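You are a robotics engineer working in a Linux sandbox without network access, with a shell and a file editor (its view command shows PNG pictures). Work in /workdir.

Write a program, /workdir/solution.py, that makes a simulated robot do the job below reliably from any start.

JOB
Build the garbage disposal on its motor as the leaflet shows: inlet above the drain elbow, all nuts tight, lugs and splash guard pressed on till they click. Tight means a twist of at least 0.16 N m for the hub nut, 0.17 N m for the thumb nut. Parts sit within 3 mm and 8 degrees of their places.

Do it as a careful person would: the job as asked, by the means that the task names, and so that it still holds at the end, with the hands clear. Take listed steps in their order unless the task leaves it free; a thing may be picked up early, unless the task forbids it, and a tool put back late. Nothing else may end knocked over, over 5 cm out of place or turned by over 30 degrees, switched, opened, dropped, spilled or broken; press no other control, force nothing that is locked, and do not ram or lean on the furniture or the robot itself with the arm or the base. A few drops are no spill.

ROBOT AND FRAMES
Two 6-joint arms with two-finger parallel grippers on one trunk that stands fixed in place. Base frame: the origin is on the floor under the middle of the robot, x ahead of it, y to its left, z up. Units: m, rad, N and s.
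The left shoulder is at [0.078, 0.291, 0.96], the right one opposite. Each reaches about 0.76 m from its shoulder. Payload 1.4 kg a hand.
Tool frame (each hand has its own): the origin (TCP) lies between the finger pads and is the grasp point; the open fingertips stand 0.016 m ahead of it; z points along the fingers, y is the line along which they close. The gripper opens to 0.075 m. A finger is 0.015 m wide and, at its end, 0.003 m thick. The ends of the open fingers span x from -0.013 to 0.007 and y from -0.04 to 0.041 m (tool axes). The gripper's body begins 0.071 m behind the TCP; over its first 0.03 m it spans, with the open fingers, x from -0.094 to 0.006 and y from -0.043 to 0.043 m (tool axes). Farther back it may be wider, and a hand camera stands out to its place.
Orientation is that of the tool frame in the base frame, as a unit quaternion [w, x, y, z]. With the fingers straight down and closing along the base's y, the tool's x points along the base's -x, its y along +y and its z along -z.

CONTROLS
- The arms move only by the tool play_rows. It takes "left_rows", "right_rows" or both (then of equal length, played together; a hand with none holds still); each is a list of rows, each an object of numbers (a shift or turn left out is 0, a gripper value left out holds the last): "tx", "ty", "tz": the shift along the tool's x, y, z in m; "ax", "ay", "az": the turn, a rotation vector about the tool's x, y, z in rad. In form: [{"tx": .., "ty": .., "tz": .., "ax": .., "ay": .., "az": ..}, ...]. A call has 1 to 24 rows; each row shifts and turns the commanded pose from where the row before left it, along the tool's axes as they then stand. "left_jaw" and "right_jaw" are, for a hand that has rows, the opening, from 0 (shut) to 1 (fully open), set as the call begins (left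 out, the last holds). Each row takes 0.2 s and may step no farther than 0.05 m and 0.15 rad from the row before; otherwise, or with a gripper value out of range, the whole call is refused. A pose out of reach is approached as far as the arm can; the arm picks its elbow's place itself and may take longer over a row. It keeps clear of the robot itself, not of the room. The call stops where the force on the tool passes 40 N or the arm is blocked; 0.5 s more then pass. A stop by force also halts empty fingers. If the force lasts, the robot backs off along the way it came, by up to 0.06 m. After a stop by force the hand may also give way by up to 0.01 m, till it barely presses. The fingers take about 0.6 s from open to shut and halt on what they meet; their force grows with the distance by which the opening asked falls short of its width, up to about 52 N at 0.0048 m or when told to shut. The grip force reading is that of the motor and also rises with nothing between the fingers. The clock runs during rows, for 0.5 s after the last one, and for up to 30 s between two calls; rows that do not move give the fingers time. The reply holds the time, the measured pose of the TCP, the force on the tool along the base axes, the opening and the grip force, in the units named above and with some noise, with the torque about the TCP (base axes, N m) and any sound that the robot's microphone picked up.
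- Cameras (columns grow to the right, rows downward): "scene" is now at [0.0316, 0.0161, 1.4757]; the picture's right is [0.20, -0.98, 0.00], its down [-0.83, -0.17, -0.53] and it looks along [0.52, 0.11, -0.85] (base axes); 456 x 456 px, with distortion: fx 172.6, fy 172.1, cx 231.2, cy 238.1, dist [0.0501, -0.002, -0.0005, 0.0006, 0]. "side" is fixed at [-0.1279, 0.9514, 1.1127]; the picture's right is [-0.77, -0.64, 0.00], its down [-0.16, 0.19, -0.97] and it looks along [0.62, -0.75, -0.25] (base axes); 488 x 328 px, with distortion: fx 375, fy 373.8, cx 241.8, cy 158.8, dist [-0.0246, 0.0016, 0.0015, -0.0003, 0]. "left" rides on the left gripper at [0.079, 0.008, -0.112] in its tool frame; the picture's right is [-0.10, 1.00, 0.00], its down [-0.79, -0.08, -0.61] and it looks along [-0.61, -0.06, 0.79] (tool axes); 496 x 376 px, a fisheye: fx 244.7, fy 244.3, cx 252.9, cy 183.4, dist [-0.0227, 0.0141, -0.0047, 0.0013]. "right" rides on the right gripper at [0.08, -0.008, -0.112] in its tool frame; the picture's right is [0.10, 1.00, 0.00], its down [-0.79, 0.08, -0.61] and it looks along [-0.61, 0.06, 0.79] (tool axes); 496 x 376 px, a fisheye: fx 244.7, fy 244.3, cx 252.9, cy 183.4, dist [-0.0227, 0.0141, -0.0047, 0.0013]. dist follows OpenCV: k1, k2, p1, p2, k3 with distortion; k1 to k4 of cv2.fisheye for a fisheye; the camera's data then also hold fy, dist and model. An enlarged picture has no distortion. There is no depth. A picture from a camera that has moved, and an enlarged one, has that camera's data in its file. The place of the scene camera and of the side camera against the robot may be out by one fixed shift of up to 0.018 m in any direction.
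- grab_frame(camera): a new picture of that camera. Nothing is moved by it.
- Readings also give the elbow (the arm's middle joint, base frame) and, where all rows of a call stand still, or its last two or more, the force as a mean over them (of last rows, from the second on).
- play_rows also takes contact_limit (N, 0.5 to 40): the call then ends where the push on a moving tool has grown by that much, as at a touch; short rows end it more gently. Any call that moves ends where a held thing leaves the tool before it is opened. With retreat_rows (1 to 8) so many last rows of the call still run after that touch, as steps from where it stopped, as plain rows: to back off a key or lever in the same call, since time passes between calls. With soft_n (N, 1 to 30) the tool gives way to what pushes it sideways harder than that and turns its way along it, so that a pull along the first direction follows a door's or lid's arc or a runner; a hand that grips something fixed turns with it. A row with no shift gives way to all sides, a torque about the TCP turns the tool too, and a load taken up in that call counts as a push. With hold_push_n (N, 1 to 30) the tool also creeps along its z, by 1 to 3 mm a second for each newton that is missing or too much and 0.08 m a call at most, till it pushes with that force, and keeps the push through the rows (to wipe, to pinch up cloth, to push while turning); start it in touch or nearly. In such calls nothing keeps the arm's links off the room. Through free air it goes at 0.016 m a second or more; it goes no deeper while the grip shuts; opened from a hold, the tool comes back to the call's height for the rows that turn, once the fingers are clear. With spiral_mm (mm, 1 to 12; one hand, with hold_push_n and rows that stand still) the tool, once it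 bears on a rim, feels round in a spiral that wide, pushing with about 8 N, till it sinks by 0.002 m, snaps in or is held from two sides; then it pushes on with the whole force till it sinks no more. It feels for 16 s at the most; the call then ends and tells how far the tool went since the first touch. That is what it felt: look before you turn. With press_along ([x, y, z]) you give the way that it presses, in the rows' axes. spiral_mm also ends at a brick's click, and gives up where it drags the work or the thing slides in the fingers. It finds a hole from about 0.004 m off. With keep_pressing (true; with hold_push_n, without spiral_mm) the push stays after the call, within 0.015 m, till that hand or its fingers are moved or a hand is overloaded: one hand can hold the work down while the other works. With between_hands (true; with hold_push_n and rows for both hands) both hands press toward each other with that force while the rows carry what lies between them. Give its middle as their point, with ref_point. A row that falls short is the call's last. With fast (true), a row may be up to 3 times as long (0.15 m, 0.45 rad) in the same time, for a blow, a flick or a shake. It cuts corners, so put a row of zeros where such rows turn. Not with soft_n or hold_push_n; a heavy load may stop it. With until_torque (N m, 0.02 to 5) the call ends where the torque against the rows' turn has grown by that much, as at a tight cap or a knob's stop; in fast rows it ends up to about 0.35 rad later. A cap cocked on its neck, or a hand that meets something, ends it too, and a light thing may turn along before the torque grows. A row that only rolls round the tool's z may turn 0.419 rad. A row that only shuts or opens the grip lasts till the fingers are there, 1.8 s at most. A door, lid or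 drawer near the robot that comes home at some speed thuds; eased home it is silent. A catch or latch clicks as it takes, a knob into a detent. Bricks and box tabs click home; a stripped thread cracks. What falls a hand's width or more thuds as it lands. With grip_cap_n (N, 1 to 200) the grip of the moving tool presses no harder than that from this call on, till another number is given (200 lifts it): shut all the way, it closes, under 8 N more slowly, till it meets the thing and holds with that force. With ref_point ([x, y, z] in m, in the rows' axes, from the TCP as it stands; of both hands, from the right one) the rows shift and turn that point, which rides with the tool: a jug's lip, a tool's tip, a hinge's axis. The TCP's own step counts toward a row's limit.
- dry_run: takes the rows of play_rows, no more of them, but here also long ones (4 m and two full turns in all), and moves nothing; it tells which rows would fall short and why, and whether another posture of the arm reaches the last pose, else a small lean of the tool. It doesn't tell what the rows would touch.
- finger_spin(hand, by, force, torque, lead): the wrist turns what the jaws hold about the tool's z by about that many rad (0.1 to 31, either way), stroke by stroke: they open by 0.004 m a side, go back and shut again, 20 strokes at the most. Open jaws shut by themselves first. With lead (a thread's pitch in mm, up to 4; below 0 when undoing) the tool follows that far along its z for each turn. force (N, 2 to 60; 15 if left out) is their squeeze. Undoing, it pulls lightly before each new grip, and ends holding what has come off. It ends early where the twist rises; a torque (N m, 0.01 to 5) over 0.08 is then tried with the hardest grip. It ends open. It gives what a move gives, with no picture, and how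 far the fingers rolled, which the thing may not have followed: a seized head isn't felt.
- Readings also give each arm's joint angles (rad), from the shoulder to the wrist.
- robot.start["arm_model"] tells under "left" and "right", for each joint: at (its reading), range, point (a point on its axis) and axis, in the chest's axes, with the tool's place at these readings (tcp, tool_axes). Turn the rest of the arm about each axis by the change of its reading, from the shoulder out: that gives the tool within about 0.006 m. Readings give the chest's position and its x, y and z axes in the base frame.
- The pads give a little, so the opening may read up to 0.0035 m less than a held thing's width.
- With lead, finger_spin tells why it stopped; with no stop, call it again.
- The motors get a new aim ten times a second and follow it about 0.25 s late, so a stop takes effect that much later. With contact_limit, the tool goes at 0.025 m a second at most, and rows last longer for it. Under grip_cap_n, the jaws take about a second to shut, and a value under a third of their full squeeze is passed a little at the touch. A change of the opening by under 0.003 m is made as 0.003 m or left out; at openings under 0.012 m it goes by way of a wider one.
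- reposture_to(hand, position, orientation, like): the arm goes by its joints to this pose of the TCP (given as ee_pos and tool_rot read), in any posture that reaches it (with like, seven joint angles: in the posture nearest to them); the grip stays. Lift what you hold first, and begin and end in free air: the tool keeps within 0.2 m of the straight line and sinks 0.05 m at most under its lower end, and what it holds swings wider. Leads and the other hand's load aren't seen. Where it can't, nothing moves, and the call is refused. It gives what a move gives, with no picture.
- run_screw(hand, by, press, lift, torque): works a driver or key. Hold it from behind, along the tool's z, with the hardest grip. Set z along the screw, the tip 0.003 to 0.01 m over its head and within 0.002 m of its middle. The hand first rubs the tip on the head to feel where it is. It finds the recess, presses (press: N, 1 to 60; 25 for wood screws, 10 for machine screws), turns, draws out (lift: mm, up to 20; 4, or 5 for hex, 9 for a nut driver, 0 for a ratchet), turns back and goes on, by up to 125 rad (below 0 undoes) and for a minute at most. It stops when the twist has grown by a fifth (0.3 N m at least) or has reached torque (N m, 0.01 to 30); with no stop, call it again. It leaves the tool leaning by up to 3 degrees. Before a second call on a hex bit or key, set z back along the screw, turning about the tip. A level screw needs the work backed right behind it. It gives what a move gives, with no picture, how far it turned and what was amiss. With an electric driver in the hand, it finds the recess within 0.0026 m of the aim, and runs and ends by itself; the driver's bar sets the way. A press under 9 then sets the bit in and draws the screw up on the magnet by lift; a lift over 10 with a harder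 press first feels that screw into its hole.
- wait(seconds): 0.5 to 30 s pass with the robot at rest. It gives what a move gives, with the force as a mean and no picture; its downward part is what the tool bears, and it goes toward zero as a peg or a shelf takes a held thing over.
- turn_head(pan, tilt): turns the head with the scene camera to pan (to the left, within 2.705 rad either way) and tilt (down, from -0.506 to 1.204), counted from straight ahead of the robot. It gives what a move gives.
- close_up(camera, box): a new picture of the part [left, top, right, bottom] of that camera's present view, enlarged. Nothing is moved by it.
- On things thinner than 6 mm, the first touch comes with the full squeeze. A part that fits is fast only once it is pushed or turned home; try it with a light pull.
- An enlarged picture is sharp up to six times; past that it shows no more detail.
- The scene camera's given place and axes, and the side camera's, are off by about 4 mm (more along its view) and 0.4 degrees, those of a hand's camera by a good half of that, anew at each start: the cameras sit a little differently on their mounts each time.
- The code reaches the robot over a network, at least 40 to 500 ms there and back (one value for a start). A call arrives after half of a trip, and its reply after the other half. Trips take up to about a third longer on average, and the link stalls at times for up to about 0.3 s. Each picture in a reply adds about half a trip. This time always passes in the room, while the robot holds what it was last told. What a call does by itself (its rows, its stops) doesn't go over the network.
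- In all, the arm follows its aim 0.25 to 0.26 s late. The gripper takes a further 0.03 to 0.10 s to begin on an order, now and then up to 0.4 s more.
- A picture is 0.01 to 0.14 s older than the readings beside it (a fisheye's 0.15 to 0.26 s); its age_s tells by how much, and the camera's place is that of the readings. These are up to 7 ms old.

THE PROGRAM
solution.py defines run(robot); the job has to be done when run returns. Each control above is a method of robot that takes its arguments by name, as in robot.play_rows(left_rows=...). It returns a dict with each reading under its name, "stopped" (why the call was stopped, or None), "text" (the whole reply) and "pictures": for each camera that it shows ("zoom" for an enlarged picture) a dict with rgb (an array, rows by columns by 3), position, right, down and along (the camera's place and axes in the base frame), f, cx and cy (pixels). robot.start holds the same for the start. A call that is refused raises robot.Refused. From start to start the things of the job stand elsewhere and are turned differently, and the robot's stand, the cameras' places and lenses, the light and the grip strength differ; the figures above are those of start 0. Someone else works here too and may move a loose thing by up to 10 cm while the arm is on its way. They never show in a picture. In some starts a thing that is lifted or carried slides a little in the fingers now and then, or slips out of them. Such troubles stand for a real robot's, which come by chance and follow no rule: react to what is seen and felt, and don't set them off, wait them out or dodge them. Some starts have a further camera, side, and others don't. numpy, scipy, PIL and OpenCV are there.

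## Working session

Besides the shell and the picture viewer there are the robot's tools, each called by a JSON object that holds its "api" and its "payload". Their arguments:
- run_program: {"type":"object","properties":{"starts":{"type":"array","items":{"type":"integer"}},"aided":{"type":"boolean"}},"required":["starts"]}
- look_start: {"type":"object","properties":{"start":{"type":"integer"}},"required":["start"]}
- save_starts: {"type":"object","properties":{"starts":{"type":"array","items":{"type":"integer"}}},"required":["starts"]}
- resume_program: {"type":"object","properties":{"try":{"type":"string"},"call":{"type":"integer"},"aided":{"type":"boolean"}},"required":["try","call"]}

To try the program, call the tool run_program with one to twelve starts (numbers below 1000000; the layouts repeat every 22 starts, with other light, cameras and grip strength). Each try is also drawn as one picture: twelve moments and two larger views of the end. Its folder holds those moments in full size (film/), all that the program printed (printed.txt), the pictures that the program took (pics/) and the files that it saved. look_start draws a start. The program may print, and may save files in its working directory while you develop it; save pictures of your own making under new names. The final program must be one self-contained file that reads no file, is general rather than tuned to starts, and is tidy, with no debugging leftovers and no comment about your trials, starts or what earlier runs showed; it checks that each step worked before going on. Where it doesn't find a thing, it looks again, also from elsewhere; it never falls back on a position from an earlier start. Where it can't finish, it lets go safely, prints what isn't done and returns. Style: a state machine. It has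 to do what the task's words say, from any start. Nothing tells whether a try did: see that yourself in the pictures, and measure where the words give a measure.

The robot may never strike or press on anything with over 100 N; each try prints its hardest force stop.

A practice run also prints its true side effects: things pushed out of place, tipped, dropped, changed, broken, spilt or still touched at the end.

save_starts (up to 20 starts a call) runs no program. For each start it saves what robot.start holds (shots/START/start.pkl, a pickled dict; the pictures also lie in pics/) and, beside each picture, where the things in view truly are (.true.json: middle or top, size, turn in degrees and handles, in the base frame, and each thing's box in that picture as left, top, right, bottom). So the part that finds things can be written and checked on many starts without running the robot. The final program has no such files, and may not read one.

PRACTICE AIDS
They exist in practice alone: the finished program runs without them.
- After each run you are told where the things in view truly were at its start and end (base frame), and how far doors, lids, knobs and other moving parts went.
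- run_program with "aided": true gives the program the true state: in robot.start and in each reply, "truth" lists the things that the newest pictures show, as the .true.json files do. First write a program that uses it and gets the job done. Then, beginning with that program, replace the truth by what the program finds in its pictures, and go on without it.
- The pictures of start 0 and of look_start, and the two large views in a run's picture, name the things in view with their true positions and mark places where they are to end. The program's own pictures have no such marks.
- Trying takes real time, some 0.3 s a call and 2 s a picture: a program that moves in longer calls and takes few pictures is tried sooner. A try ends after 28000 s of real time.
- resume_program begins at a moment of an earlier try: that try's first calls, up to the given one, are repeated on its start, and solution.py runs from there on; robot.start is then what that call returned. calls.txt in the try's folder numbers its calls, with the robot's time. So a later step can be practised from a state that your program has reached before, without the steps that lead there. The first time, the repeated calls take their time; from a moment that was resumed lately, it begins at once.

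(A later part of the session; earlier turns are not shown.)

```bash
cd /workdir; cat src/e_arm.py src/g_survey.py
```

```text
# ---------------------------------------------------------------- one arm with its hand and camera

FULL_GAP = 0.075
ROW_KEYS = ('tx', 'ty', 'tz', 'ax', 'ay', 'az')
QUIVER = np.array([0.007, 0.011, -0.008, 0.008, -0.010, 0.010])
STIFFNESS = np.array([80, 80, 80, 10, 10, 10])
MOST_GIVE = 0.097


class Setback(Exception):
    """A step did not work out; the job goes on by looking and trying again. The thing, if any, may lie elsewhere."""

    def __init__(self, text, thing=None):
        super().__init__(text)
        self.thing = thing


class Arm:
    """Poses are true ones, as far as the calibration knows them. Moves are relative to where the hand has got to."""

    def __init__(self, robot, name):
        self.robot, self.name, self.side = robot, name, SIDES[name]
        self.base = arm_base(self.side)
        self.held = self.hold = self.grip = None
        self.clicked = self.trusted = False
        self.take(robot.start)
        self.restart()
        self.model = Calibration(self.side, self.read)
        self.lens = robot.start['pictures'][name]
        self.mount = inv(self.read) @ camera_pose(self.lens)

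    def take(self, reply):
        w, x, y, z = reply[self.name + '_tool_rot']
        self.read = pose(reply[self.name + '_ee_pos'], Rotation.from_quat([x, y, z, w]).as_matrix())
        self.angles = solve_arm(self.read, self.side)[0]
        self.gap = reply[self.name + '_finger_gap']
        self.force, self.twist = np.array(reply[self.name + '_force']), reply[self.name + '_ft_torque'][2]
        self.clicked |= any(sound in str(reply.get('heard')) for sound in ('snap', 'click'))
        if reply.get('heard'): note('HEARD', reply['heard'])  #DBG
        return reply

    def restart(self):
        """Takes the commanded pose to be the measured one."""
        self.aim, self.lead = self.read, np.zeros(6)

    @property
    def T(self):
        return self.model.true_pose(self.angles)

    @property
    def load(self):
        """The pose of the held thing."""
        return self.T @ self.hold

    def spare(self, T):
        return self.model.angles(T)[1]

    # ---- moving

    def follow(self, postures, step=0.025, gap=None, before=0, after=0, learn=0.0, **options):
        """Leads the hand through a list of joint angles, with still rows before and after. In free air, the share
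        learn of what it then falls short by is added to all later commands. False if a torque ended it."""
        turn = 0.44 if options.get('fast') else 0.145
        aims = [self.aim] * before
        for a in postures:
            start = aims[-1] if aims else self.aim
            d = apart(within_reach(nudge(chain(a, self.side)[2], self.lead), self.side), start)
            n = int(np.ceil(max(norm(d[:3]) / step, norm(d[3:]) / turn, 1e-6)))
            aims += [nudge(start, d * k / n) for k in range(1, n + 1)]
        aims += aims[-1:] * after
        if gap is not None:
            options[self.name + '_jaw'] = float(np.clip(gap / FULL_GAP, 0, 1))
        for first in range(0, len(aims), 24):
            rows = []
            for aim in aims[first:first + 24]:
                D, self.aim = inv(self.aim) @ aim, aim
                rows.append(dict(zip(ROW_KEYS, map(float, np.r_[D[:3, 3], rot_log(D[:3, :3])]))))
            try:
                stopped = self.take(self.robot.play_rows(**{self.name + '_rows': rows}, **options))['stopped']
            except self.robot.Refused as refusal:
                stopped = 'was refused a move: %s' % refusal
            if stopped:
                self.restart()
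                if 'torque grew' in stopped:
                    return False
                lost = self.held if 'left the tool' in stopped else None
                if lost:
                    lost.T, lost.squash, self.held = self.load, 1.0, None
                raise Setback('the %s arm %s' % (self.name, stopped), lost)
        if learn:
            self.lead = self.lead + learn * apart(chain(postures[-1], self.side)[2], self.read)
        return True

    def move(self, *poses, **options):
        """Goes in straight lines through the poses."""
        return self.follow([self.model.angles(T)[0] for T in poses], **options)

    def shift(self, d, **options):
        return self.move(shifted(self.T, d), **options)

    def settle(self, T, learn=0.6, **options):
        """Goes to T and quivers there, less and less, so that the joints' friction does not hold it off."""
        a = self.model.angles(T)[0]
        return self.follow([a + k * QUIVER for k in (1, -0.8, 0.6, -0.4, 0.2, 0)], 0.02, learn=learn, **options)

    def arrive(self, T, tries=4, **options):
        """Settles at T in free air, and does so again while the hand is still off it."""
        for _ in range(tries):
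            self.settle(T, 0.8, **options)
            note('   arrive', apart(self.T, T))  #DBG
            if norm(apart(T, self.T)[:3]) < 2.5 * MM:
                break

    def jiggle(self, start, end, step=2.5 * MM, **options):
        """Goes slowly from one pose to another, with a slight quiver."""
        n = 1 + int(norm(end[:3, 3] - start[:3, 3]) / step)
        return self.follow([self.model.angles(blend(start, end, k / n))[0] + (k < n) * 0.5 * (-1) ** k * QUIVER
                            for k in range(1, n + 1)], **options)

    def pushing(self, T, force):
        """The angles to ask for, so that the soft joints hold the hand at T while its tips push with the force."""
        a = self.model.angles(T)[0]
        points, axes, hand = chain(a, self.side)
        return a + np.cross(axes, apply(hand, (0, 0, 0.012)) - points) @ force / STIFFNESS

    def give(self, T, force, now=True):
        """How far the command for such a push lies from the hand. Past MOST_GIVE the arm counts as blocked."""
        return norm(apart(self.model.true_pose(self.pushing(T, force)), self.T if now else T)[:3])

    def jaws(self, gap, force=200.0):
        rows = 1 + int(abs(gap - self.gap) / 0.03) + (4 if force < 200 else 1 if gap == 0 else 0)
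        return self.follow([], gap=gap, before=rows, grip_cap_n=force)

    # ---- seeing

    def own_solids(self):
        T = self.T
        return [(fingers_mesh(self.gap), T), (PALM, T), PLATFORM_SOLID]

    def wide_view(self):
        picture = self.robot.grab_frame(camera=self.name)['pictures'][self.name]
        rgb, f, cx, cy = straightened(picture)
        return View(rgb, self.T @ self.mount, f, cx, cy)

    def close_view(self, centre, radius):
        eye = self.T @ self.mount
        box = box_round(self.lens, apply(inv(eye), centre), radius)
        picture = self.robot.close_up(camera=self.name, box=box)['pictures']['zoom']
        return View(picture['rgb'], eye, picture['f'], picture['cx'], picture['cy'])

    def find_fingers(self):
        """Measures how the camera sits against the open fingers."""
        T = self.T
        view = self.close_view(apply(T, (0, 0, -0.02)), 0.075)
        fit = locate(view, fingers_mesh(self.gap), T, carried(spread(2.5, 0.2), view.T[:3, 3], T[:3, 3]), [(PALM, T)])
        note('fingers', self.name, fit.score, apart(inv(fit.T) @ view.T, self.mount))  #DBG
        if fit.score > 0.45:
            self.mount = inv(fit.T) @ view.T
        return fit.score > 0.45

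    def find_self(self, things):
        """Improves the calibration by a view of things whose places are known."""
        view, T = self.wide_view(), self.T
        hand = pose(T[:3, 3])
        solids = [(t.kind.mesh, inv(hand) @ t.T) for t in things
                  if t is not self.held and view.inside(view.project(t.at), -30)]
        if len(solids) < 2:
            return False
        scene = joined(solids)
        scene.middle, scene.radius = apply(view.T, (0, 0, 0.25)) - T[:3, 3], 0.15
        doubt = self.model.doubt(self.angles)
        unsure = doubt[3:, 3:].trace() > (2.5 * DEG) ** 2
        others = self.own_solids() + ([(self.held.mesh, self.load)] if self.held else [])
        fit = locate(view, scene, hand, 2 * doubt, others, np.array([0, -3, 3, -6, 6]) * DEG if unsure else (0,))
        fit = refine(view, scene, fit.T, hand, spread(20, 5), others, (3, 1.5))
        note('self', self.name, fit.score, fit.points, apart(hand @ inv(fit.T) @ T, T))  #DBG
        if fit.score < 0.5 or fit.points < 120:
            return False
        self.model.learn(self.angles, hand @ inv(fit.T) @ T, 3 * fit.cov)
        return True


# ---------------------------------------------------------------- finding things

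COUNTS = {'motor': 1, 'hopper': 1, 'gasket': 1, 'grind ring': 1, 'mounting ring': 1, 'turntable': 1,
          'splash guard': 1, 'stopper': 1, 'seal': 1, 'lug': 2, 'hub nut': 1, 'thumb nut': 3}


def grid(spacing, lo=(-0.12, -1.1), hi=(0.95, 1.1)):
    x, y = np.meshgrid(np.arange(lo[0], hi[0], spacing), np.arange(lo[1], hi[1], spacing))
    return np.c_[x.ravel(), y.ravel(), np.full(x.size, TABLE_Z)]


def reach_to(X):
    """The level distance of points from the nearer arm's base."""
    return np.min([norm((X - arm_base(side))[..., :2]) for side in SIDES.values()], axis=0)


def colours_at(view, X):
    """Brightness, red over green and green over blue (all as logs) at those of the points that are in view."""
    uv = view.project(X)
    u, v = np.round(uv[view.inside(uv, 1)]).astype(int).T
    r, g, b = view.smooth(1.0)[0][v, u].T
    return np.c_[g, r - g, g - b]


def table_colour(view, X):
    """The colour of the table: the widest bright and warm stretch among the points."""
    seen = colours_at(view, X)
    warmth = np.exp(seen[:, 0]) * (np.clip(seen[:, 1], -1, 0.25) + np.clip(seen[:, 2], -1, 0.3))
    return np.median(seen[warmth >= np.percentile(warmth, 75)], axis=0)


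def like_table(seen, table):
    d = seen - table
    return (d[:, 0] > -1.0) & (np.abs(d[:, 1]) < 0.07) & (np.abs(d[:, 2]) < 0.09)


def table_around(view, thing, table, others):
    """The colour of the table round a thing, or None if it is not the table that shows there."""
    ring = np.array([thing.at + (thing.kind.radius + 0.008) * heading(a) for a in np.arange(0, 6.28, 0.2)])
    ring[:, 2] = TABLE_Z
    around = colours_at(view, ring[~hidden(view, ring, [thing.solid, *others])])
    plain = like_table(around, table)
    return np.median(around[plain], axis=0) if plain.sum() >= max(3, 0.45 * len(around)) else None


def looks_right(view, thing, table, others):
    """Whether a thing has its colour and lies on the table."""
    mesh = thing.kind.mesh
    tops = apply(thing.T, mesh.quads.mean(1))[mesh.quad_normals @ thing.T[2, :3] > 0.7]
    own = colours_at(view, tops[~hidden(view, tops, [thing.solid, *others])])
    around = table_around(view, thing, table, others)
    if len(own) < 3 or around is None:
        return False
    light, red, yellow = np.median(own, axis=0) - around
    thing.dbg = (light, red, yellow)  #DBG
    warmth = red + yellow
    black = -0.6 < warmth < 0.06 and light < -0.4
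    steel = -0.6 < warmth < (0.02 if thing.name == 'grind ring' else -0.04) and light > -0.42
    return {'gasket': red > 0.35, 'seal': warmth < -0.6, 'lug': yellow > 0.1, 'thumb nut': black,
            'splash guard': black}.get(thing.name, steel)


def face(view, thing, others):
    """Turns the motor or the hopper to that one of its three like headings in which its pipe shows best."""
    poses, gains = [thing.T @ flat(0, 0, 0, k * 120 * DEG) for k in range(3)], []
    for T in poses:
        X, along = outline(view, PIPES[thing.name], T, [(thing.kind.mesh, T), *others], 2000)[:2]
        gain = 0.0
        if len(X):
            evidence, place = edge_evidence(view, *edge_normals(view, T, X, along), 5, 1.0)
            gain = ((evidence * np.exp(-0.5 * (place / 2) ** 2)).max(1) - 0.4).sum() / view.scale_at(thing.at) / MM
        gains.append(gain)
    gains[0] += thing.sureness
    note('face', thing.name, *gains)  #DBG
    thing.T, thing.sureness = poses[int(np.argmax(gains))], np.diff(np.sort(gains))[1]


def overhead(views, X, scale=900):
    """One view straight down on the points of the table, from views that were taken from one place."""
    T = pose(views[0].T[:3, 3], np.diag([1.0, -1.0, -1.0]))
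    f = scale * (T[2, 3] - TABLE_Z)
    uv = (X - T[:3, 3])[:, :2] * (scale, -scale)
    c = 0.04 * scale - uv.min(0)
    size = tuple(int(n) for n in np.ptp(uv, axis=0) + 0.08 * scale)
    total = np.zeros((size[1], size[0], 4), np.float32)
    for view in views:
        ramps = [np.minimum(np.arange(n), np.arange(n)[::-1]).clip(0, 30) / 30 for n in view.rgb.shape[:2]]
        weight = np.outer(*ramps)[..., None].astype(np.float32) ** 2
        intrinsics = [np.array([[k, 0, m[0]], [0, k, m[1]], [0, 0, 1]]) for k, m in ((f, c), (view.f, view.c))]
        warp = intrinsics[0] @ T[:3, :3].T @ view.T[:3, :3] @ np.linalg.inv(intrinsics[1])
        total += cv2.warpPerspective(np.dstack([view.rgb * weight, weight]), warp, size)
    return View(np.round(total[..., :3] / (total[..., 3:] + 1e-6)).astype(np.uint8), T, f, *c)


def likely_poses(view, kind, cells, half, others, count):
    """The poses on the table, within half of one of the cells' poses, at which a kind's outline fits best."""
    found = []
    for T in cells:
        middle = apply(T, kind.mesh.middle)
        scale = view.scale_at(middle)
        near = [(m, S) for m, S in others if norm(view.project(S[:3, 3]) - view.project(middle)) < 0.3 * scale]
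        shrink = int(np.clip(kind.radius * scale / 16, 2, 4))
        for score, shift in sweep(view, kind.mesh, T, near if half < 0.04 else (), half * scale, shrink, 3):
            found.append((score, shifted(T, view.on_plane(view.project(middle) + shift, middle[2]) - middle)))
    best = []
    for score, T in sorted(found, key=lambda c: -c[0]):
        if len(best) < count and all(norm(T[:3, 3] - S[:3, 3]) > 0.015 + 0.2 * kind.radius for S in best):
            best.append(T)
    return best


def all_yaws(kind):
    return np.arange(0, kind.period - 1e-6, 12 * DEG) if kind.period else np.zeros(1)


def grounded(view, kind, T):
    """The pose on the table at which a thing shows at the same place in the view as at T."""
    middle = view.on_plane(view.project(apply(T, kind.mesh.middle)), TABLE_Z + kind.mesh.middle[2])
    return flat(*middle[:2], TABLE_Z, yaw_of(T))


def overlap(a, b):
    """Whether two things on the table would stand in each other's way."""
    if b.name == 'leaflet':
        x, y, _ = apply(inv(b.T), a.at)
        return abs(y) < 0.21 and -a.kind.foot < x < 0.2
    return norm((a.at - b.at)[:2]) < a.kind.foot + b.kind.foot - 0.004


def search(view, names, region, known, table, hiding=(), half=0.06):
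    """Finds things of the names (one name for each thing) in a view, near the region's points of the table."""
    cells = [flat(*(2 * half * c)) for c in np.unique(np.round(region[:, :2] / (2 * half)), axis=0)]
    found = []
    for group in (set(PIPES), set(COUNTS) - set(PIPES)):
        others = [t.solid for t in known + found] + list(hiding)
        rivals = []
        for name in sorted(group & set(names)):
            kind = KINDS[name]
            big = kind.radius > 0.03
            least = 0.66 if 'nut' in name else 0.56
            starts = [T @ flat(0, 0, 0, a * DEG) for T in cells for a in ((0, 45, 90, 135) if name == 'lug' else (0,))]
            things = [Thing(name, T) for T in likely_poses(view, kind, starts, half + 0.006, others, 12 if big else 60)]
            likely = (t for t in things if not any(overlap(t, u) for u in known + found)
                      and (name in PIPES or looks_right(view, t, table, others)))
            for thing in itertools.islice(likely, names.count(name) + (2 if big else 4)):
                cov = spread((10, 10, 5) if big else (3, 3, 0.5), (0.2, 0.2, 7))
                fit = locate(view, kind.mesh, thing.T, cov, others, all_yaws(kind), 5 if name in PIPES else 3)
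                thing.T = fit.T
                if name in PIPES and fit.score > 0.4:
                    face(view, thing, others)
                    fit = refine(view, kind.mesh, thing.T, thing.T, cov, others, (3, 2, 1.5))
                thing.T = grounded(view, kind, fit.T)
                whole = len(outline(view, kind.mesh, fit.T)[0])
                ok = looks_right(view, thing, table, others)  #DBG
                note('   cand', name, thing.T, fit.score, fit.points, whole, ok, *getattr(thing, 'dbg', ()))  #DBG
                if fit.score > least and fit.points > 0.55 * whole and looks_right(view, thing, table, others):
                    rivals.append((fit.score, thing))
        for score, thing in sorted(rivals, key=lambda c: -c[0]):
            wanted = names.count(thing.name) > sum(t.name == thing.name for t in found)
            if wanted and not any(overlap(thing, t) for t in found):
                found.append(thing)
    return found


class Head:
    """The scene camera."""

    def __init__(self, robot):
        self.robot, self.lens = robot, robot.start['pictures']['scene']
        self.T = camera_pose(self.lens)
        self.table = self.bare = None

    def wide_view(self):
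        picture = self.robot.grab_frame(camera='scene')['pictures']['scene']
        rgb, f, cx, cy = straightened(picture, 1.3 * picture['f'], (700, 640))
        return View(rgb, self.T, f, cx, cy)

    def enlarged(self, box):
        picture = self.robot.close_up(camera='scene', box=[float(x) for x in box])['pictures']['zoom']
        return View(picture['rgb'], self.T, picture['f'], picture['cx'], picture['cy'])

    def close_view(self, centre, radius):
        return self.enlarged(box_round(self.lens, apply(inv(self.T), centre), radius))

    def find_table(self, view):
        """Learns the table's colour, and gives the points of it that show in a wide view."""
        X = grid(0.015)
        X = X[(reach_to(X) < 0.82) & view.inside(view.project(X), 2)]
        self.table = table_colour(view, X[(X[:, 0] > 0.25) & (reach_to(X) < 0.65)])
        seen = colours_at(view, X)
        X = X[like_table(seen, self.table) & (seen[:, 0] > self.table[0] - 0.7)]
        crowd = (norm(X[:, None, :2] - X[:, :2]) < 0.035).sum(1)
        return X[crowd >= 13]

    def table_view(self, X):
        """A sharp view from above on the points of the table."""
        size = self.lens['rgb'].shape[1]
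        rim = np.concatenate([X + 0.02 * heading(a) for a in np.arange(4) * np.pi / 2])
        uv = np.clip(lens_pixels(self.lens, apply(inv(self.T), rim)), 4, size - 4)
        side, views = 0.45 * self.lens['f'], []
        for row in np.unique((uv[:, 1] - uv[:, 1].min()) // side):
            top = uv[:, 1].min() + row * side
            u = uv[(uv[:, 1] >= top) & (uv[:, 1] < top + side), 0]
            for left in u.min() + side * np.unique((u - u.min()) // side):
                corner = np.minimum((left - 4, top - 4), size - side - 8)
                views.append(self.enlarged([*corner, *(corner + side + 8)]))
        return overhead(views, X)

    def find_leaflet(self, view):
        kind = KINDS['leaflet']
        X = grid(0.14, hi=(1.05, 1.1))
        cells = [flat(*p, bearing(p) + a * DEG) for p in X[(norm(X[:, :2]) > 0.5) & (reach_to(X) < 0.9)]
                 for a in range(-42, 43, 7)]
        fits = [locate(view, kind.mesh, T, spread((20, 20, 8), (0.5, 0.5, 6)), (), np.array([0, -4, 4]) * DEG)
                for T in likely_poses(view, kind, cells, 0.075, (), 4)]
        face_points = np.array([(0.5 * s, y, 0.866 * s) for s in np.arange(0.01, 0.3, 0.02)
                                for y in np.arange(-0.2, 0.21, 0.02)])
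        for fit in sorted(fits, key=lambda f: -f.score):
            seen = colours_at(view, apply(fit.T, face_points))[:, 0] - self.table[0]
            note('leaflet', fit.score, fit.T, len(seen), np.median(seen), seen.std())  #DBG
            if fit.score > 0.6 and len(seen) > 250 and np.median(seen) > -0.45 and seen.std() > 0.12:
                return [Thing('leaflet', fit.T)]
        return []

    def straighten(self, view, things):
        """Corrects the camera's height and lean so that the big things stand on the table, and measures all anew."""
        eye = self.T[:3, 3]
        parts = [t for t in things if t.name != 'leaflet']
        H, g = np.diag(np.array([12 * MM, 0.4 * DEG, 0.4 * DEG]) ** -2), np.zeros(3)
        for thing in (t for t in parts if t.kind.radius > 0.03):
            others = [t.solid for t in things if t is not thing]
            fit = refine(view, thing.kind.mesh, thing.T, thing.T, spread(20, (0.5, 0.5, 3)), others, (3, 2, 1.5))
            thing.T = fit.T
            row = np.array([1, (thing.at - eye)[1], -(thing.at - eye)[0]])
            weight = 1 / (fit.cov[2, 2] + (2 * MM) ** 2)
            H, g = H + weight * np.outer(row, row), g + weight * row * (TABLE_Z - thing.at[2])
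        rise, roll, pitch = np.linalg.solve(H, g)
        change = nudge(self.T, np.array([0, 0, rise, roll, pitch, 0])) @ inv(self.T)
        note('straighten', rise * 1e3, roll / DEG, pitch / DEG)  #DBG
        self.T, view.T = change @ self.T, change @ view.T
        for thing in things:
            thing.T = grounded(view, thing.kind, change @ thing.T)
        for thing in parts:
            others = [t.solid for t in things if t is not thing]
            fit = refine(view, thing.kind.mesh, thing.T, thing.T, spread((3, 3, 0.2), (0.1, 0.1, 5)), others, (2, 1.5))
            thing.T = level(fit.T, TABLE_Z)
```

```bash
cd /workdir; cat src/f_plan.py
```

```text
# ---------------------------------------------------------------- keeping clear

def hand_points():
    """Points on the hand in the tool frame (with the fingers shut), and the side that each moves to as they open."""
    points = []
    for z in (16, 11, 5, -3, -13, -24, -34, -46, -63):
        back, front, inner, outer = (np.interp(z, FINGER[:, 0], column) for column in FINGER.T[1:])
        for x in np.linspace(back, front, 2 + int((front - back) / 9)):
            points += [(x, s * y, z, s) for s in (1, -1) for y in (inner, outer)]
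    points += [(x, y, z, 0) for x in np.linspace(-94, 6, 6) for y in np.linspace(-44, 44, 5) for z in (-64, -100)]
    points += [(-44 + 34 * np.cos(a), 34 * np.sin(a), z, 0) for a in np.arange(8) * np.pi / 4 for z in (-135, -170, -200)]
    points += [(x, y, z, 0) for x in (30, 55, 72, 98) for y in (-18, 18) for z in (-106, -134)]
    points = np.array(points, float)
    return points[:, :3] * MM, np.outer(points[:, 3], (0, 0.5, 0))


HAND_POINTS, HAND_OPENING = hand_points()
LINE_OF_SIGHT = np.linspace((0.079, 0, -0.112), (0.02, 0, 0), 20)
PLATFORM = np.array([[-0.08, -0.44, 0.80], [0.166, 0.44, 0.86]])
PLATFORM_SOLID = (Mesh(block(*(PLATFORM.T.ravel() / MM))), np.eye(4))


class Obstacles:
    """The bulk of some things, the table and the robot's platform."""

    def __init__(self, things):
        tubes = []
        for thing in things:
            t = thing.kind.tubes
            if lean_of(thing.T) > 12 * DEG:
                X = apply(thing.T, thing.kind.points)
                middle = X.mean(0)
                tubes.append([[*middle[:2], 0, norm((X - middle)[:, :2]).max(), X[:, 2].min(), X[:, 2].max()]])
            else:
                middles = apply(thing.T, np.c_[t[:, :2], t[:, 4]])
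                tubes.append(np.c_[middles[:, :2], t[:, 2:4], middles[:, 2], middles[:, 2] + t[:, 5] - t[:, 4]])
        self.tubes = np.concatenate(tubes) if tubes else np.zeros((0, 6))

    def distance(self, X, most=0.04):
        """How near the points come to a thing or the platform."""
        t = self.tubes
        if X[:, 0].min() < PLATFORM[1, 0] + most:
            most = min(most, norm(np.maximum(np.maximum(PLATFORM[0] - X, X - PLATFORM[1]), 0)).min())
        lo, hi = X.min(0) - most, X.max(0) + most
        t = t[(t[:, 5] > lo[2]) & (t[:, :2] + t[:, 3:4] > lo[:2]).all(1) & (t[:, :2] - t[:, 3:4] < hi[:2]).all(1)]
        if not len(t):
            return most
        X = X[X[:, 2] <= t[:, 5].max() + most]
        r = np.hypot(X[:, :1] - t[:, 0], X[:, 1:2] - t[:, 1])
        out = np.maximum(r - t[:, 3], np.where(t[:, 2] > 0, t[:, 2] - r, -1))
        over = np.maximum(X[:, 2:] - t[:, 5], t[:, 4] - X[:, 2:])
        d = np.hypot(np.maximum(out, 0), np.maximum(over, 0)) + np.minimum(np.maximum(out, over), 0)
        return min(d.min(), most)

    def room(self, T, gap, load=None):
        """How near the hand at T, and the points of its load in the tool frame, come to a thing or the table."""
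        X = HAND_POINTS + gap * HAND_OPENING
        X = apply(T, X if load is None else np.concatenate([X, load]))
        return min(self.distance(X), X[:, 2].min() - TABLE_Z + 4 * MM)

    def elbow_room(self, arm, a):
        """How near the forearm and the wrist come to a thing."""
        points = apply(arm.model.base, chain(a, arm.side)[0])
        return self.distance(np.r_[np.linspace(points[3], points[2], 8)[:5], points[4:5]], 0.08) - 0.045


def outline_of(X):
    """The convex outline of points, seen from above."""
    return cv2.convexHull(np.array([p[:2] for p in X], np.float32))[:, 0].astype(float)


def depth_inside(hull, X):
    """How far points lie inside a convex outline."""
    sides = np.roll(hull, -1, axis=0) - hull
    to = X[..., None, :2] - hull
    return ((sides[:, 0] * to[..., 1] - sides[:, 1] * to[..., 0]) / norm(sides)).min(-1)


def hand_ends(T):
    """The TCP and the wrist of a hand at T."""
    return apply(T, [(0, 0, 0), FINGERS_DOWN @ -(HAND + WRIST)])


def posture_near(arm, T):
    """Joint angles for T, or for a pose near it that is in easy reach."""
    return np.clip(bent(arm.model.angles(T)[0], 0.33), LIMITS[:, 0] + 0.03, LIMITS[:, 1] - 0.03)


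def drawn_in(arm, T, radius):
    """T drawn toward the arm's base till its wrist is within the radius."""
    wrist = (hand_ends(T)[1] - arm.base) * (1, 1, 0)
    return shifted(T, wrist * min(radius / norm(wrist) - 1, 0))


def climbs(arm, T, z, sidesteps):
    """Ways from T up to the height z as lists of joint angles: straight up, after a step aside, or by the shoulder."""
    rise, reach = max(z - T[2, 3], 0), norm((T[:3, 3] - arm.base)[:2])
    heights = np.linspace(0, rise, 2 + int(rise / 0.09))[1:]
    ways = [[posture_near(arm, raised(T, h)) for h in heights]]
    if rise > 0 and reach > 0.45:
        ways.append([arm.model.angles(T)[0] - np.array([0, 1, 0, -0.3, 0, 0]) * rise / (reach - 0.08)])
    for S in (shifted(T, 0.04 * heading(a)) for a in sidesteps if rise > 0.03):
        ways.append([posture_near(arm, raised(S, h)) for h in (0.01, *heights)])
    return ways


def routes_between(arm, start, goal, sidesteps):
    first, last = arm.model.angles(start)[0], arm.model.angles(goal)[0]
    routes = [[first, last]]
    for z in np.arange(min(start[2, 3], goal[2, 3]) + 0.03, 1.16, 0.03):
        high = [raised(T, max(z - T[2, 3], 0)) for T in (start, goal)]
        insides = [[posture_near(arm, drawn_in(arm, T, radius)) for T in high] for radius in (0.32, 0.23)]
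        ways = itertools.product(climbs(arm, start, z, sidesteps), [[], *insides], climbs(arm, goal, z, sidesteps))
        routes += [[first, *inside, last] for inside in insides]
        routes += [[first, *up, *inside, *down[::-1], last] for up, inside, down in ways]
    return [[tuple(a) for a in route] for route in routes]


def way_to(arm, goal, obstacles, gap, fence):
    """The shortest of a few ways to the goal that keeps clear of the things and within the fence, as a list of joint
    angles. As the hand may sag on the way, it passes over things by more than it passes beside them."""
    start = arm.T
    fence = outline_of([*fence, *hand_ends(start), *hand_ends(goal)])
    load = apply(arm.hold, arm.held.kind.points) if arm.held else None
    ends = [(T[:3, 3], obstacles.room(T, gap, load)) for T in (start, goal)]

    @functools.cache
    def rows_needed(a, b):
        d = apart(chain(a, arm.side)[2], chain(b, arm.side)[2])
        return max(norm(d[:3]) / 0.036, norm(d[3:]) / 0.125, np.abs(np.subtract(a, b)).max() / 0.15)

    @functools.cache
    def lack(a, b):
        worst = 0
        for posture in np.linspace(a, b, 2 + int(2 * rows_needed(a, b)))[1:]:
            T = arm.model.true_pose(posture)
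            wanted = min(0.022, *(room - 1.5 * MM + 0.25 * norm(T[:3, 3] - p) for p, room in ends))
            sag = min(0.02, *(norm((T[:3, 3] - p)[:2]) for p, room in ends))
            worst = max(worst, wanted - obstacles.room(T, gap, load), 0.004 - obstacles.elbow_room(arm, posture),
                        0.35 * (wanted - obstacles.room(raised(T, -sag), gap, load)),
                        0.2 * (-0.015 - depth_inside(fence, hand_ends(T)).min()))
            if worst > 0.012:
                break
        return worst

    best, least = None, 0.012
    for sidesteps in ((), np.arange(6) * 60 * DEG):
        routes = routes_between(arm, start, goal, sidesteps) if least > 0.003 else []
        for route in sorted(routes, key=lambda route: sum(map(rows_needed, route, route[1:]))):
            if least > 0 and all(missing < least for missing in map(lack, route, route[1:])):
                best, least = route, max(map(lack, route, route[1:]))
    if best is None:
        raise Setback('no clear way for the %s arm' % arm.name)
    legs = [np.linspace(a, b, 1 + int(np.ceil(rows_needed(a, b) - 1e-3)))[1:] for a, b in zip(best, best[1:])]
    return list(np.concatenate(legs)) or [np.array(best[-1])]


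# ---------------------------------------------------------------- choosing grips

def awkwardness(arm, T, gap, rise, obstacles, spare=4 * MM):
    """What speaks against having the hand at T, and up to rise above it; infinite where it can't be."""
    a, left = arm.model.angles(T)
    if left > spare:
        left = min(left, arm.spare(raised(T, rise)))
    if left <= spare:
        return np.inf
    room = obstacles.room(T, gap)
    if room >= 1.5 * MM:
        room = min(room, obstacles.elbow_room(arm, a) - 0.004,
                   *(obstacles.room(raised(T, h), gap) for h in (0.4 * rise, rise)))
    if room < 1.5 * MM:
        return np.inf
    view = obstacles.distance(apply(raised(T, rise / 2), LINE_OF_SIGHT))
    above = min(obstacles.room(raised(T, rise + h), gap) for h in (0.025, 0.05, 0.08))
    return (2 * np.exp((spare - left) / 0.008) + 3 * np.exp((1.5 * MM - room) / 0.004) + 3 * np.clip(1 - above / 0.015, 0, 1)
            + 4 * np.clip(1 - view / 0.016, 0, 1) + 0.12 * a[5] ** 2 + 0.5 * a[4] ** 2)


def roll_ranges(arm, axis, grip, obstacles):
    """The ranges (highest, lowest) of headings of a nut on its axis in which the hand can have it by the grip."""
    def free(yaw):
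        T = flat(*axis, yaw) @ grip.T
        a, spare = arm.model.angles(raised(T, 0.008))
        return (spare > 6 * MM and obstacles.elbow_room(arm, a) > 0.008
                and min(obstacles.room(T, grip.width + more) for more in (-0.003, 0.012)) > 3.5 * MM)

    yaws = bearing(axis - arm.base) - bearing(-grip.T[:3, 0]) + np.arange(-2.1, 2.11, 0.1)
    runs = [list(run) for is_free, run in itertools.groupby(yaws, free) if is_free]
    return [(run[-1], run[0]) for run in runs]


def best_stroke(arm, axis, kind, obstacles):
    """The grip with which a nut is turned farthest in one stroke, and its first and last heading."""
    holds = [grip for grip in kind.grips[:9] if 0 <= grip.tilt < 40 * DEG and norm((axis - arm.base)[:2]) < 0.6]
    strokes = [(grip, *ends) for grip in holds for ends in roll_ranges(arm, axis, grip, obstacles)]
    if not strokes:
        return None, 0.0, 0.0
    grip, first, last = max(strokes, key=lambda s: min(s[1] - s[2], 3.5) - 0.6 * s[0].tilt)
    length = min(first - last, 3.5)
    if kind.name == 'hub nut':
        length = (length + 0.05) // kind.period * kind.period
    return grip, (first + last + length) / 2, (first + last - length) / 2


class Transfer:
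    """Which arm takes which thing by which grip, and to which pose."""

    def __init__(self, arm, thing, grip, goal, cost):
        self.arm, self.thing, self.grip, self.goal, self.cost = arm, thing, grip, goal, cost


def cheapest(transfers):
    return min((t for t in transfers if t and t.cost < np.inf), key=lambda t: t.cost, default=None)


class Planner:
    """Weighs the ways to take one thing from place to place among the others."""

    def __init__(self, arms, thing, things):
        self.arms, self.thing = [arm for arm in arms if arm.trusted], thing
        self.obstacles = Obstacles([t for t in things if t is not thing])
        self.known = {}

    def rate(self, arm, T, gap, rise, spare):
        key = (arm.name, gap, rise, spare, (np.round(T[:3], 4) + 0.0).tobytes())
            self.known[key] = awkwardness(arm, T, gap, rise, self.obstacles, spare)

    def near(self, *poses):
        return [arm for arm in self.arms
                if all(norm((T[:3, 3] - arm.base)[:2]) < 0.72 + self.thing.kind.radius for T in poses)]

    def taking(self, arm, source, grip):
        return self.rate(arm, source @ grip.T, grip.width + 0.014, grip.over + 0.012, 3 * MM)

    def ease(self, source, enough=0.0):
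        """The least that speaks against taking the thing from a pose, or the first value found below enough."""
        least = np.inf
        for arm in sorted(self.near(source), key=lambda arm: norm(arm.base - source[:3, 3])):
            for grip in self.thing.kind.grips:
                least = min(least, self.taking(arm, source, grip))
                if least < enough:
                    return least
        return least

    def can_take(self, source):
        return self.ease(source, np.inf) < np.inf

    def best(self, source, goals, rise=0.02, spare=3 * MM, extra=lambda arm, goal: 0.0, steepest=np.pi):
        """The best transfer from the source pose to one of the goals, or None. Tilts past steepest cost dearly."""
        best, least = None, np.inf
        for arm in self.near(source, goals[0]):
            extras = [extra(arm, goal) for goal in goals]
            for grip in sorted(self.thing.kind.grips, key=lambda g: abs(g.tilt - 12 * DEG)):
                cost = abs(grip.tilt - 12 * DEG)
                if cost + min(extras) >= least:
                    break
                cost += self.taking(arm, source, grip) + grip.blame + 25 * max(grip.tilt - steepest, 0)
                for goal, more in zip(goals, extras):
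                    if cost + more < least:
                        total = cost + more + self.rate(arm, goal @ grip.T, grip.width + 0.006, rise, spare)
                        if total < least:
                            best, least = Transfer(arm, self.thing, grip, goal, total), total
        return best


def turns(T, period):
    """T and its like poses; with no period, T at many headings."""
    return [T @ flat(0, 0, 0, a) for a in np.arange(0, 2 * np.pi - 1e-6, period or 15 * DEG)]


# ---------------------------------------------------------------- where to build

PLACING_REACH = {'stopper': 0.53, 'hopper': 0.52, 'mounting ring': 0.55, 'splash guard': 0.55, 'hub nut': 0.5}
EARS = [STUD_RADIUS * MM * heading(a * DEG) for a in STUD_ANGLES]


def platform_gap(X):
    return norm(np.maximum(np.maximum(PLATFORM[0] - X, X - PLATFORM[1]), 0)[..., :2])


def towed(T, ear, direction):
    """The poses of the motor, a centimetre apart, as it is drawn by an ear and swings in behind it."""
    poses = [T]
    for _ in range(30):
        lever, yaw = T[:3, :3] @ ear, yaw_of(T)
        yaw += 0.01 * np.cross(lever, direction)[2] / (0.055 ** 2 + lever @ lever)
        T = flat(*(apply(T, ear) + 0.01 * direction - rot(2, yaw) @ ear), yaw)
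        poses.append(T)
    return poses


def site_cost(arms, T, loose):
    """The bother, counted in extra transfers, of building with the motor at T."""
    def distances(p):
        return np.array([norm((p - apply(arm.model.base, arm.base))[:2]) for arm in arms])

    cost = sum(np.interp(distances(p).min(), (0.18, 0.23, 0.44, 0.48, 0.51, 0.54, 0.6), (8, 0, 0, 0.25, 0.8, 3, 12))
               for p in apply(T, [(0, 0, 0), *EARS]))
    middle = distances(T[:3, 3])
    for thing in loose:
        taking = distances(thing.at)
        over = middle[taking <= max(taking.min(), 0.63)].min() - PLACING_REACH.get(thing.name, 0.57)
        cost += np.interp(over, (-0.07, -0.02, 0.01), (0, 0.25, 1.2))
    return cost


def in_the_way(path, loose):
    """The loose things that the motor would run into on a path, or that it would end too close to."""
    places = np.array([T[:2, 3] for T in path])
    return [t for t in loose
            if norm(places[-1] - t.at[:2]) < 0.125 + t.kind.radius
            or norm(places[1:] - t.at[:2]).min() < min((0.125 if t.kind.height > 0.04 else 0.09) + t.kind.radius,
                                                       norm(places[0] - t.at[:2]) - 0.002)]


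class Tow:
    """A way to draw a thing nearer: the arm, its grip, the thing's path, and the things to clear away first."""

    def __init__(self, arm, thing, grip, path, blocking=()):
        self.arm, self.thing, self.grip, self.path, self.blocking = arm, thing, grip, path, blocking


def grown(T, part):
    """What stands on the site T by the time that a part is due."""
    late = part.name in ('thumb nut', 'mounting ring', 'splash guard', 'stopper')
    return [Thing('motor', T)] + [Thing('hopper', raised(T, 0.149))] * late


def hemmed_in(arms, T, things):
    """The loose things that the disposal, standing at T, would make hard to take, each with how hard."""
    def ease(part, more=()):
        return Planner(arms, part, [*things, *more]).ease(part.T, 2.0)

    eases = {t: ease(t, grown(T, t)) for t in things if t.loose and norm(t.at - T[:3, 3]) < 0.34}
    return {t: then for t, then in eases.items() if then > 4 and then > ease(t) + 1}


def plan_tow(arms, motor, things, hull, reluctance):
    """The best site for the motor, with the way to draw it there (with no arm, if it is best left where it is)."""
    arms = [arm for arm in arms if arm.trusted]
    loose, rest = [t for t in things if t.loose], [t for t in things if t is not motor and not t.on]
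    now = {t: np.inf if t.stuck else Planner(arms, t, things).ease(t.T, 2.0) for t in loose}
    options = [(site_cost(arms, motor.T, loose), None, [motor.T], [])]
    for ear in EARS:
        for swerve in np.arange(-75, 76, 15) * DEG:
            path = towed(motor.T, ear, heading(bearing(motor.T[:3, :3] @ ear) + swerve))
            for n in range(2, len(path)):
                end = path[n][:3, 3]
                if depth_inside(hull, end) < 0.055 or platform_gap(end) < 0.15:
                    break
                blocking = in_the_way(path[:n + 1], loose)
                cost = site_cost(arms, path[n], loose) + reluctance + 0.04 * n + 0.4 * swerve ** 2
                cost += sum(1 + 10 * t.kind.radius + now[t] / 4 for t in blocking)
                options.append((cost, ear, path[:n + 1], blocking))
    best, least = None, np.inf
    for cost, ear, path, blocking in sorted(options, key=lambda o: o[0]):
        if cost >= least:
            break
        arm = grip = None
        if ear is not None:
            obstacles = Obstacles([t for t in rest if t not in blocking])
            effort, arm, grip = min(
                ((sum(awkwardness(arm, T @ grip.T, 0.036, 0.045, obstacles) for T in (path[0], path[-1])) / 4
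                  + abs(grip.tilt - 20 * DEG) + (grip.floor > 0.14) / 2 + grip.blame, arm, grip)
                 for arm in arms for grip in TOW_GRIPS['motor'] if norm(grip.T[:2, 3] - ear[:2]) < 0.04),
                key=lambda hold: hold[0])
            cost += effort
        if cost < least:
            hemmed = hemmed_in(arms, path[-1], [t for t in rest if t not in blocking])
            cost += sum(1 + min(now[t], 9) + 30 * (then == np.inf == now[t]) for t, then in hemmed.items())
            if cost < least:
                best, least = Tow(arm, motor, grip, path, blocking + [t for t in hemmed if now[t] < 4]), cost
    return best


def plan_draw(planner):
    """The best way to draw a part that lies too far away into easy reach, or None."""
    thing, best, least = planner.thing, None, np.inf
    for arm, grip in itertools.product(planner.arms, TOW_GRIPS.get(thing.name, ())):
        effort = planner.rate(arm, thing.T @ grip.T, grip.width + 0.014, 0.03, 3 * MM)
        for swerve in np.array([0, -20, 20, -40, 40]) * DEG if effort < least else ():
            path = towed(thing.T, grip.T[:3, 3] * (1, 1, 0), heading(bearing(arm.base - thing.at) + swerve))
            free = [*itertools.takewhile(lambda T: planner.obstacles.distance(apply(T, thing.kind.points)) > 0.006
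                                         and planner.obstacles.room(T @ grip.T, grip.width) > 0.004, path[1:16])]
            left = norm((path[len(free)][:3, 3] - arm.base)[:2]) - 0.61
            cost = effort + swerve ** 2 + 40 * max(left, 0) + planner.rate(arm, path[len(free)] @ grip.T, 0.04, 0.03, 0)
            if len(free) >= 3 and cost < least:
                best, least = Tow(arm, thing, grip, path[:1] + free), cost
    return best


def free_spots(thing, things, hull, arms):
    """Free places on the table for a thing, well apart, the handiest for these arms first."""
    X = grid(0.015)
    X = X[(depth_inside(hull, X) > thing.kind.foot - 0.012) & (platform_gap(X) > 0.07 + thing.kind.radius)]
    room = np.full(len(X), 0.05)
    for other in (t for t in things if t is not thing and not t.on):
        if other.name == 'leaflet':
            x, y, _ = apply(inv(other.T), X).T
            gap = np.hypot(np.maximum(-x, 0), np.maximum(np.abs(y) - 0.21, 0)) - 0.03
        else:
            gap = norm((X - other.at)[:, :2]) - other.kind.radius - (0.012 if other.name == 'motor' else 0)
        room = np.minimum(room, gap - thing.kind.radius)
    X, room = X[room > 0.014], room[room > 0.014]
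    cost = sum(((norm((X - arm.base)[:, :2]) - 0.38) / 0.15) ** 2 for arm in arms) - 40 * room
    spots = []
    for p in X[np.argsort(cost)]:
        if len(spots) < 14 and all(norm(p - q) > 0.04 for q in spots):
            spots.append(p)
    return spots


def set_aside(planner, spots, onward=lambda T: 0.0):
    """The best transfer of a thing to one of the free spots, given what it costs to take it on from there."""
    thing, best = planner.thing, None
    for n, spot in enumerate(spots):
        if best and best.cost < 1 + n:
            break
        for yaw in np.arange(0, thing.kind.period or 1e-6, 30 * DEG):
            transfer = planner.best(thing.T, turns(flat(*spot, yaw), thing.kind.period))
            if transfer and (best is None or transfer.cost < best.cost):
                transfer.cost += onward(transfer.goal) + 0.1 * n
                best = cheapest([best, transfer])
    return best
```

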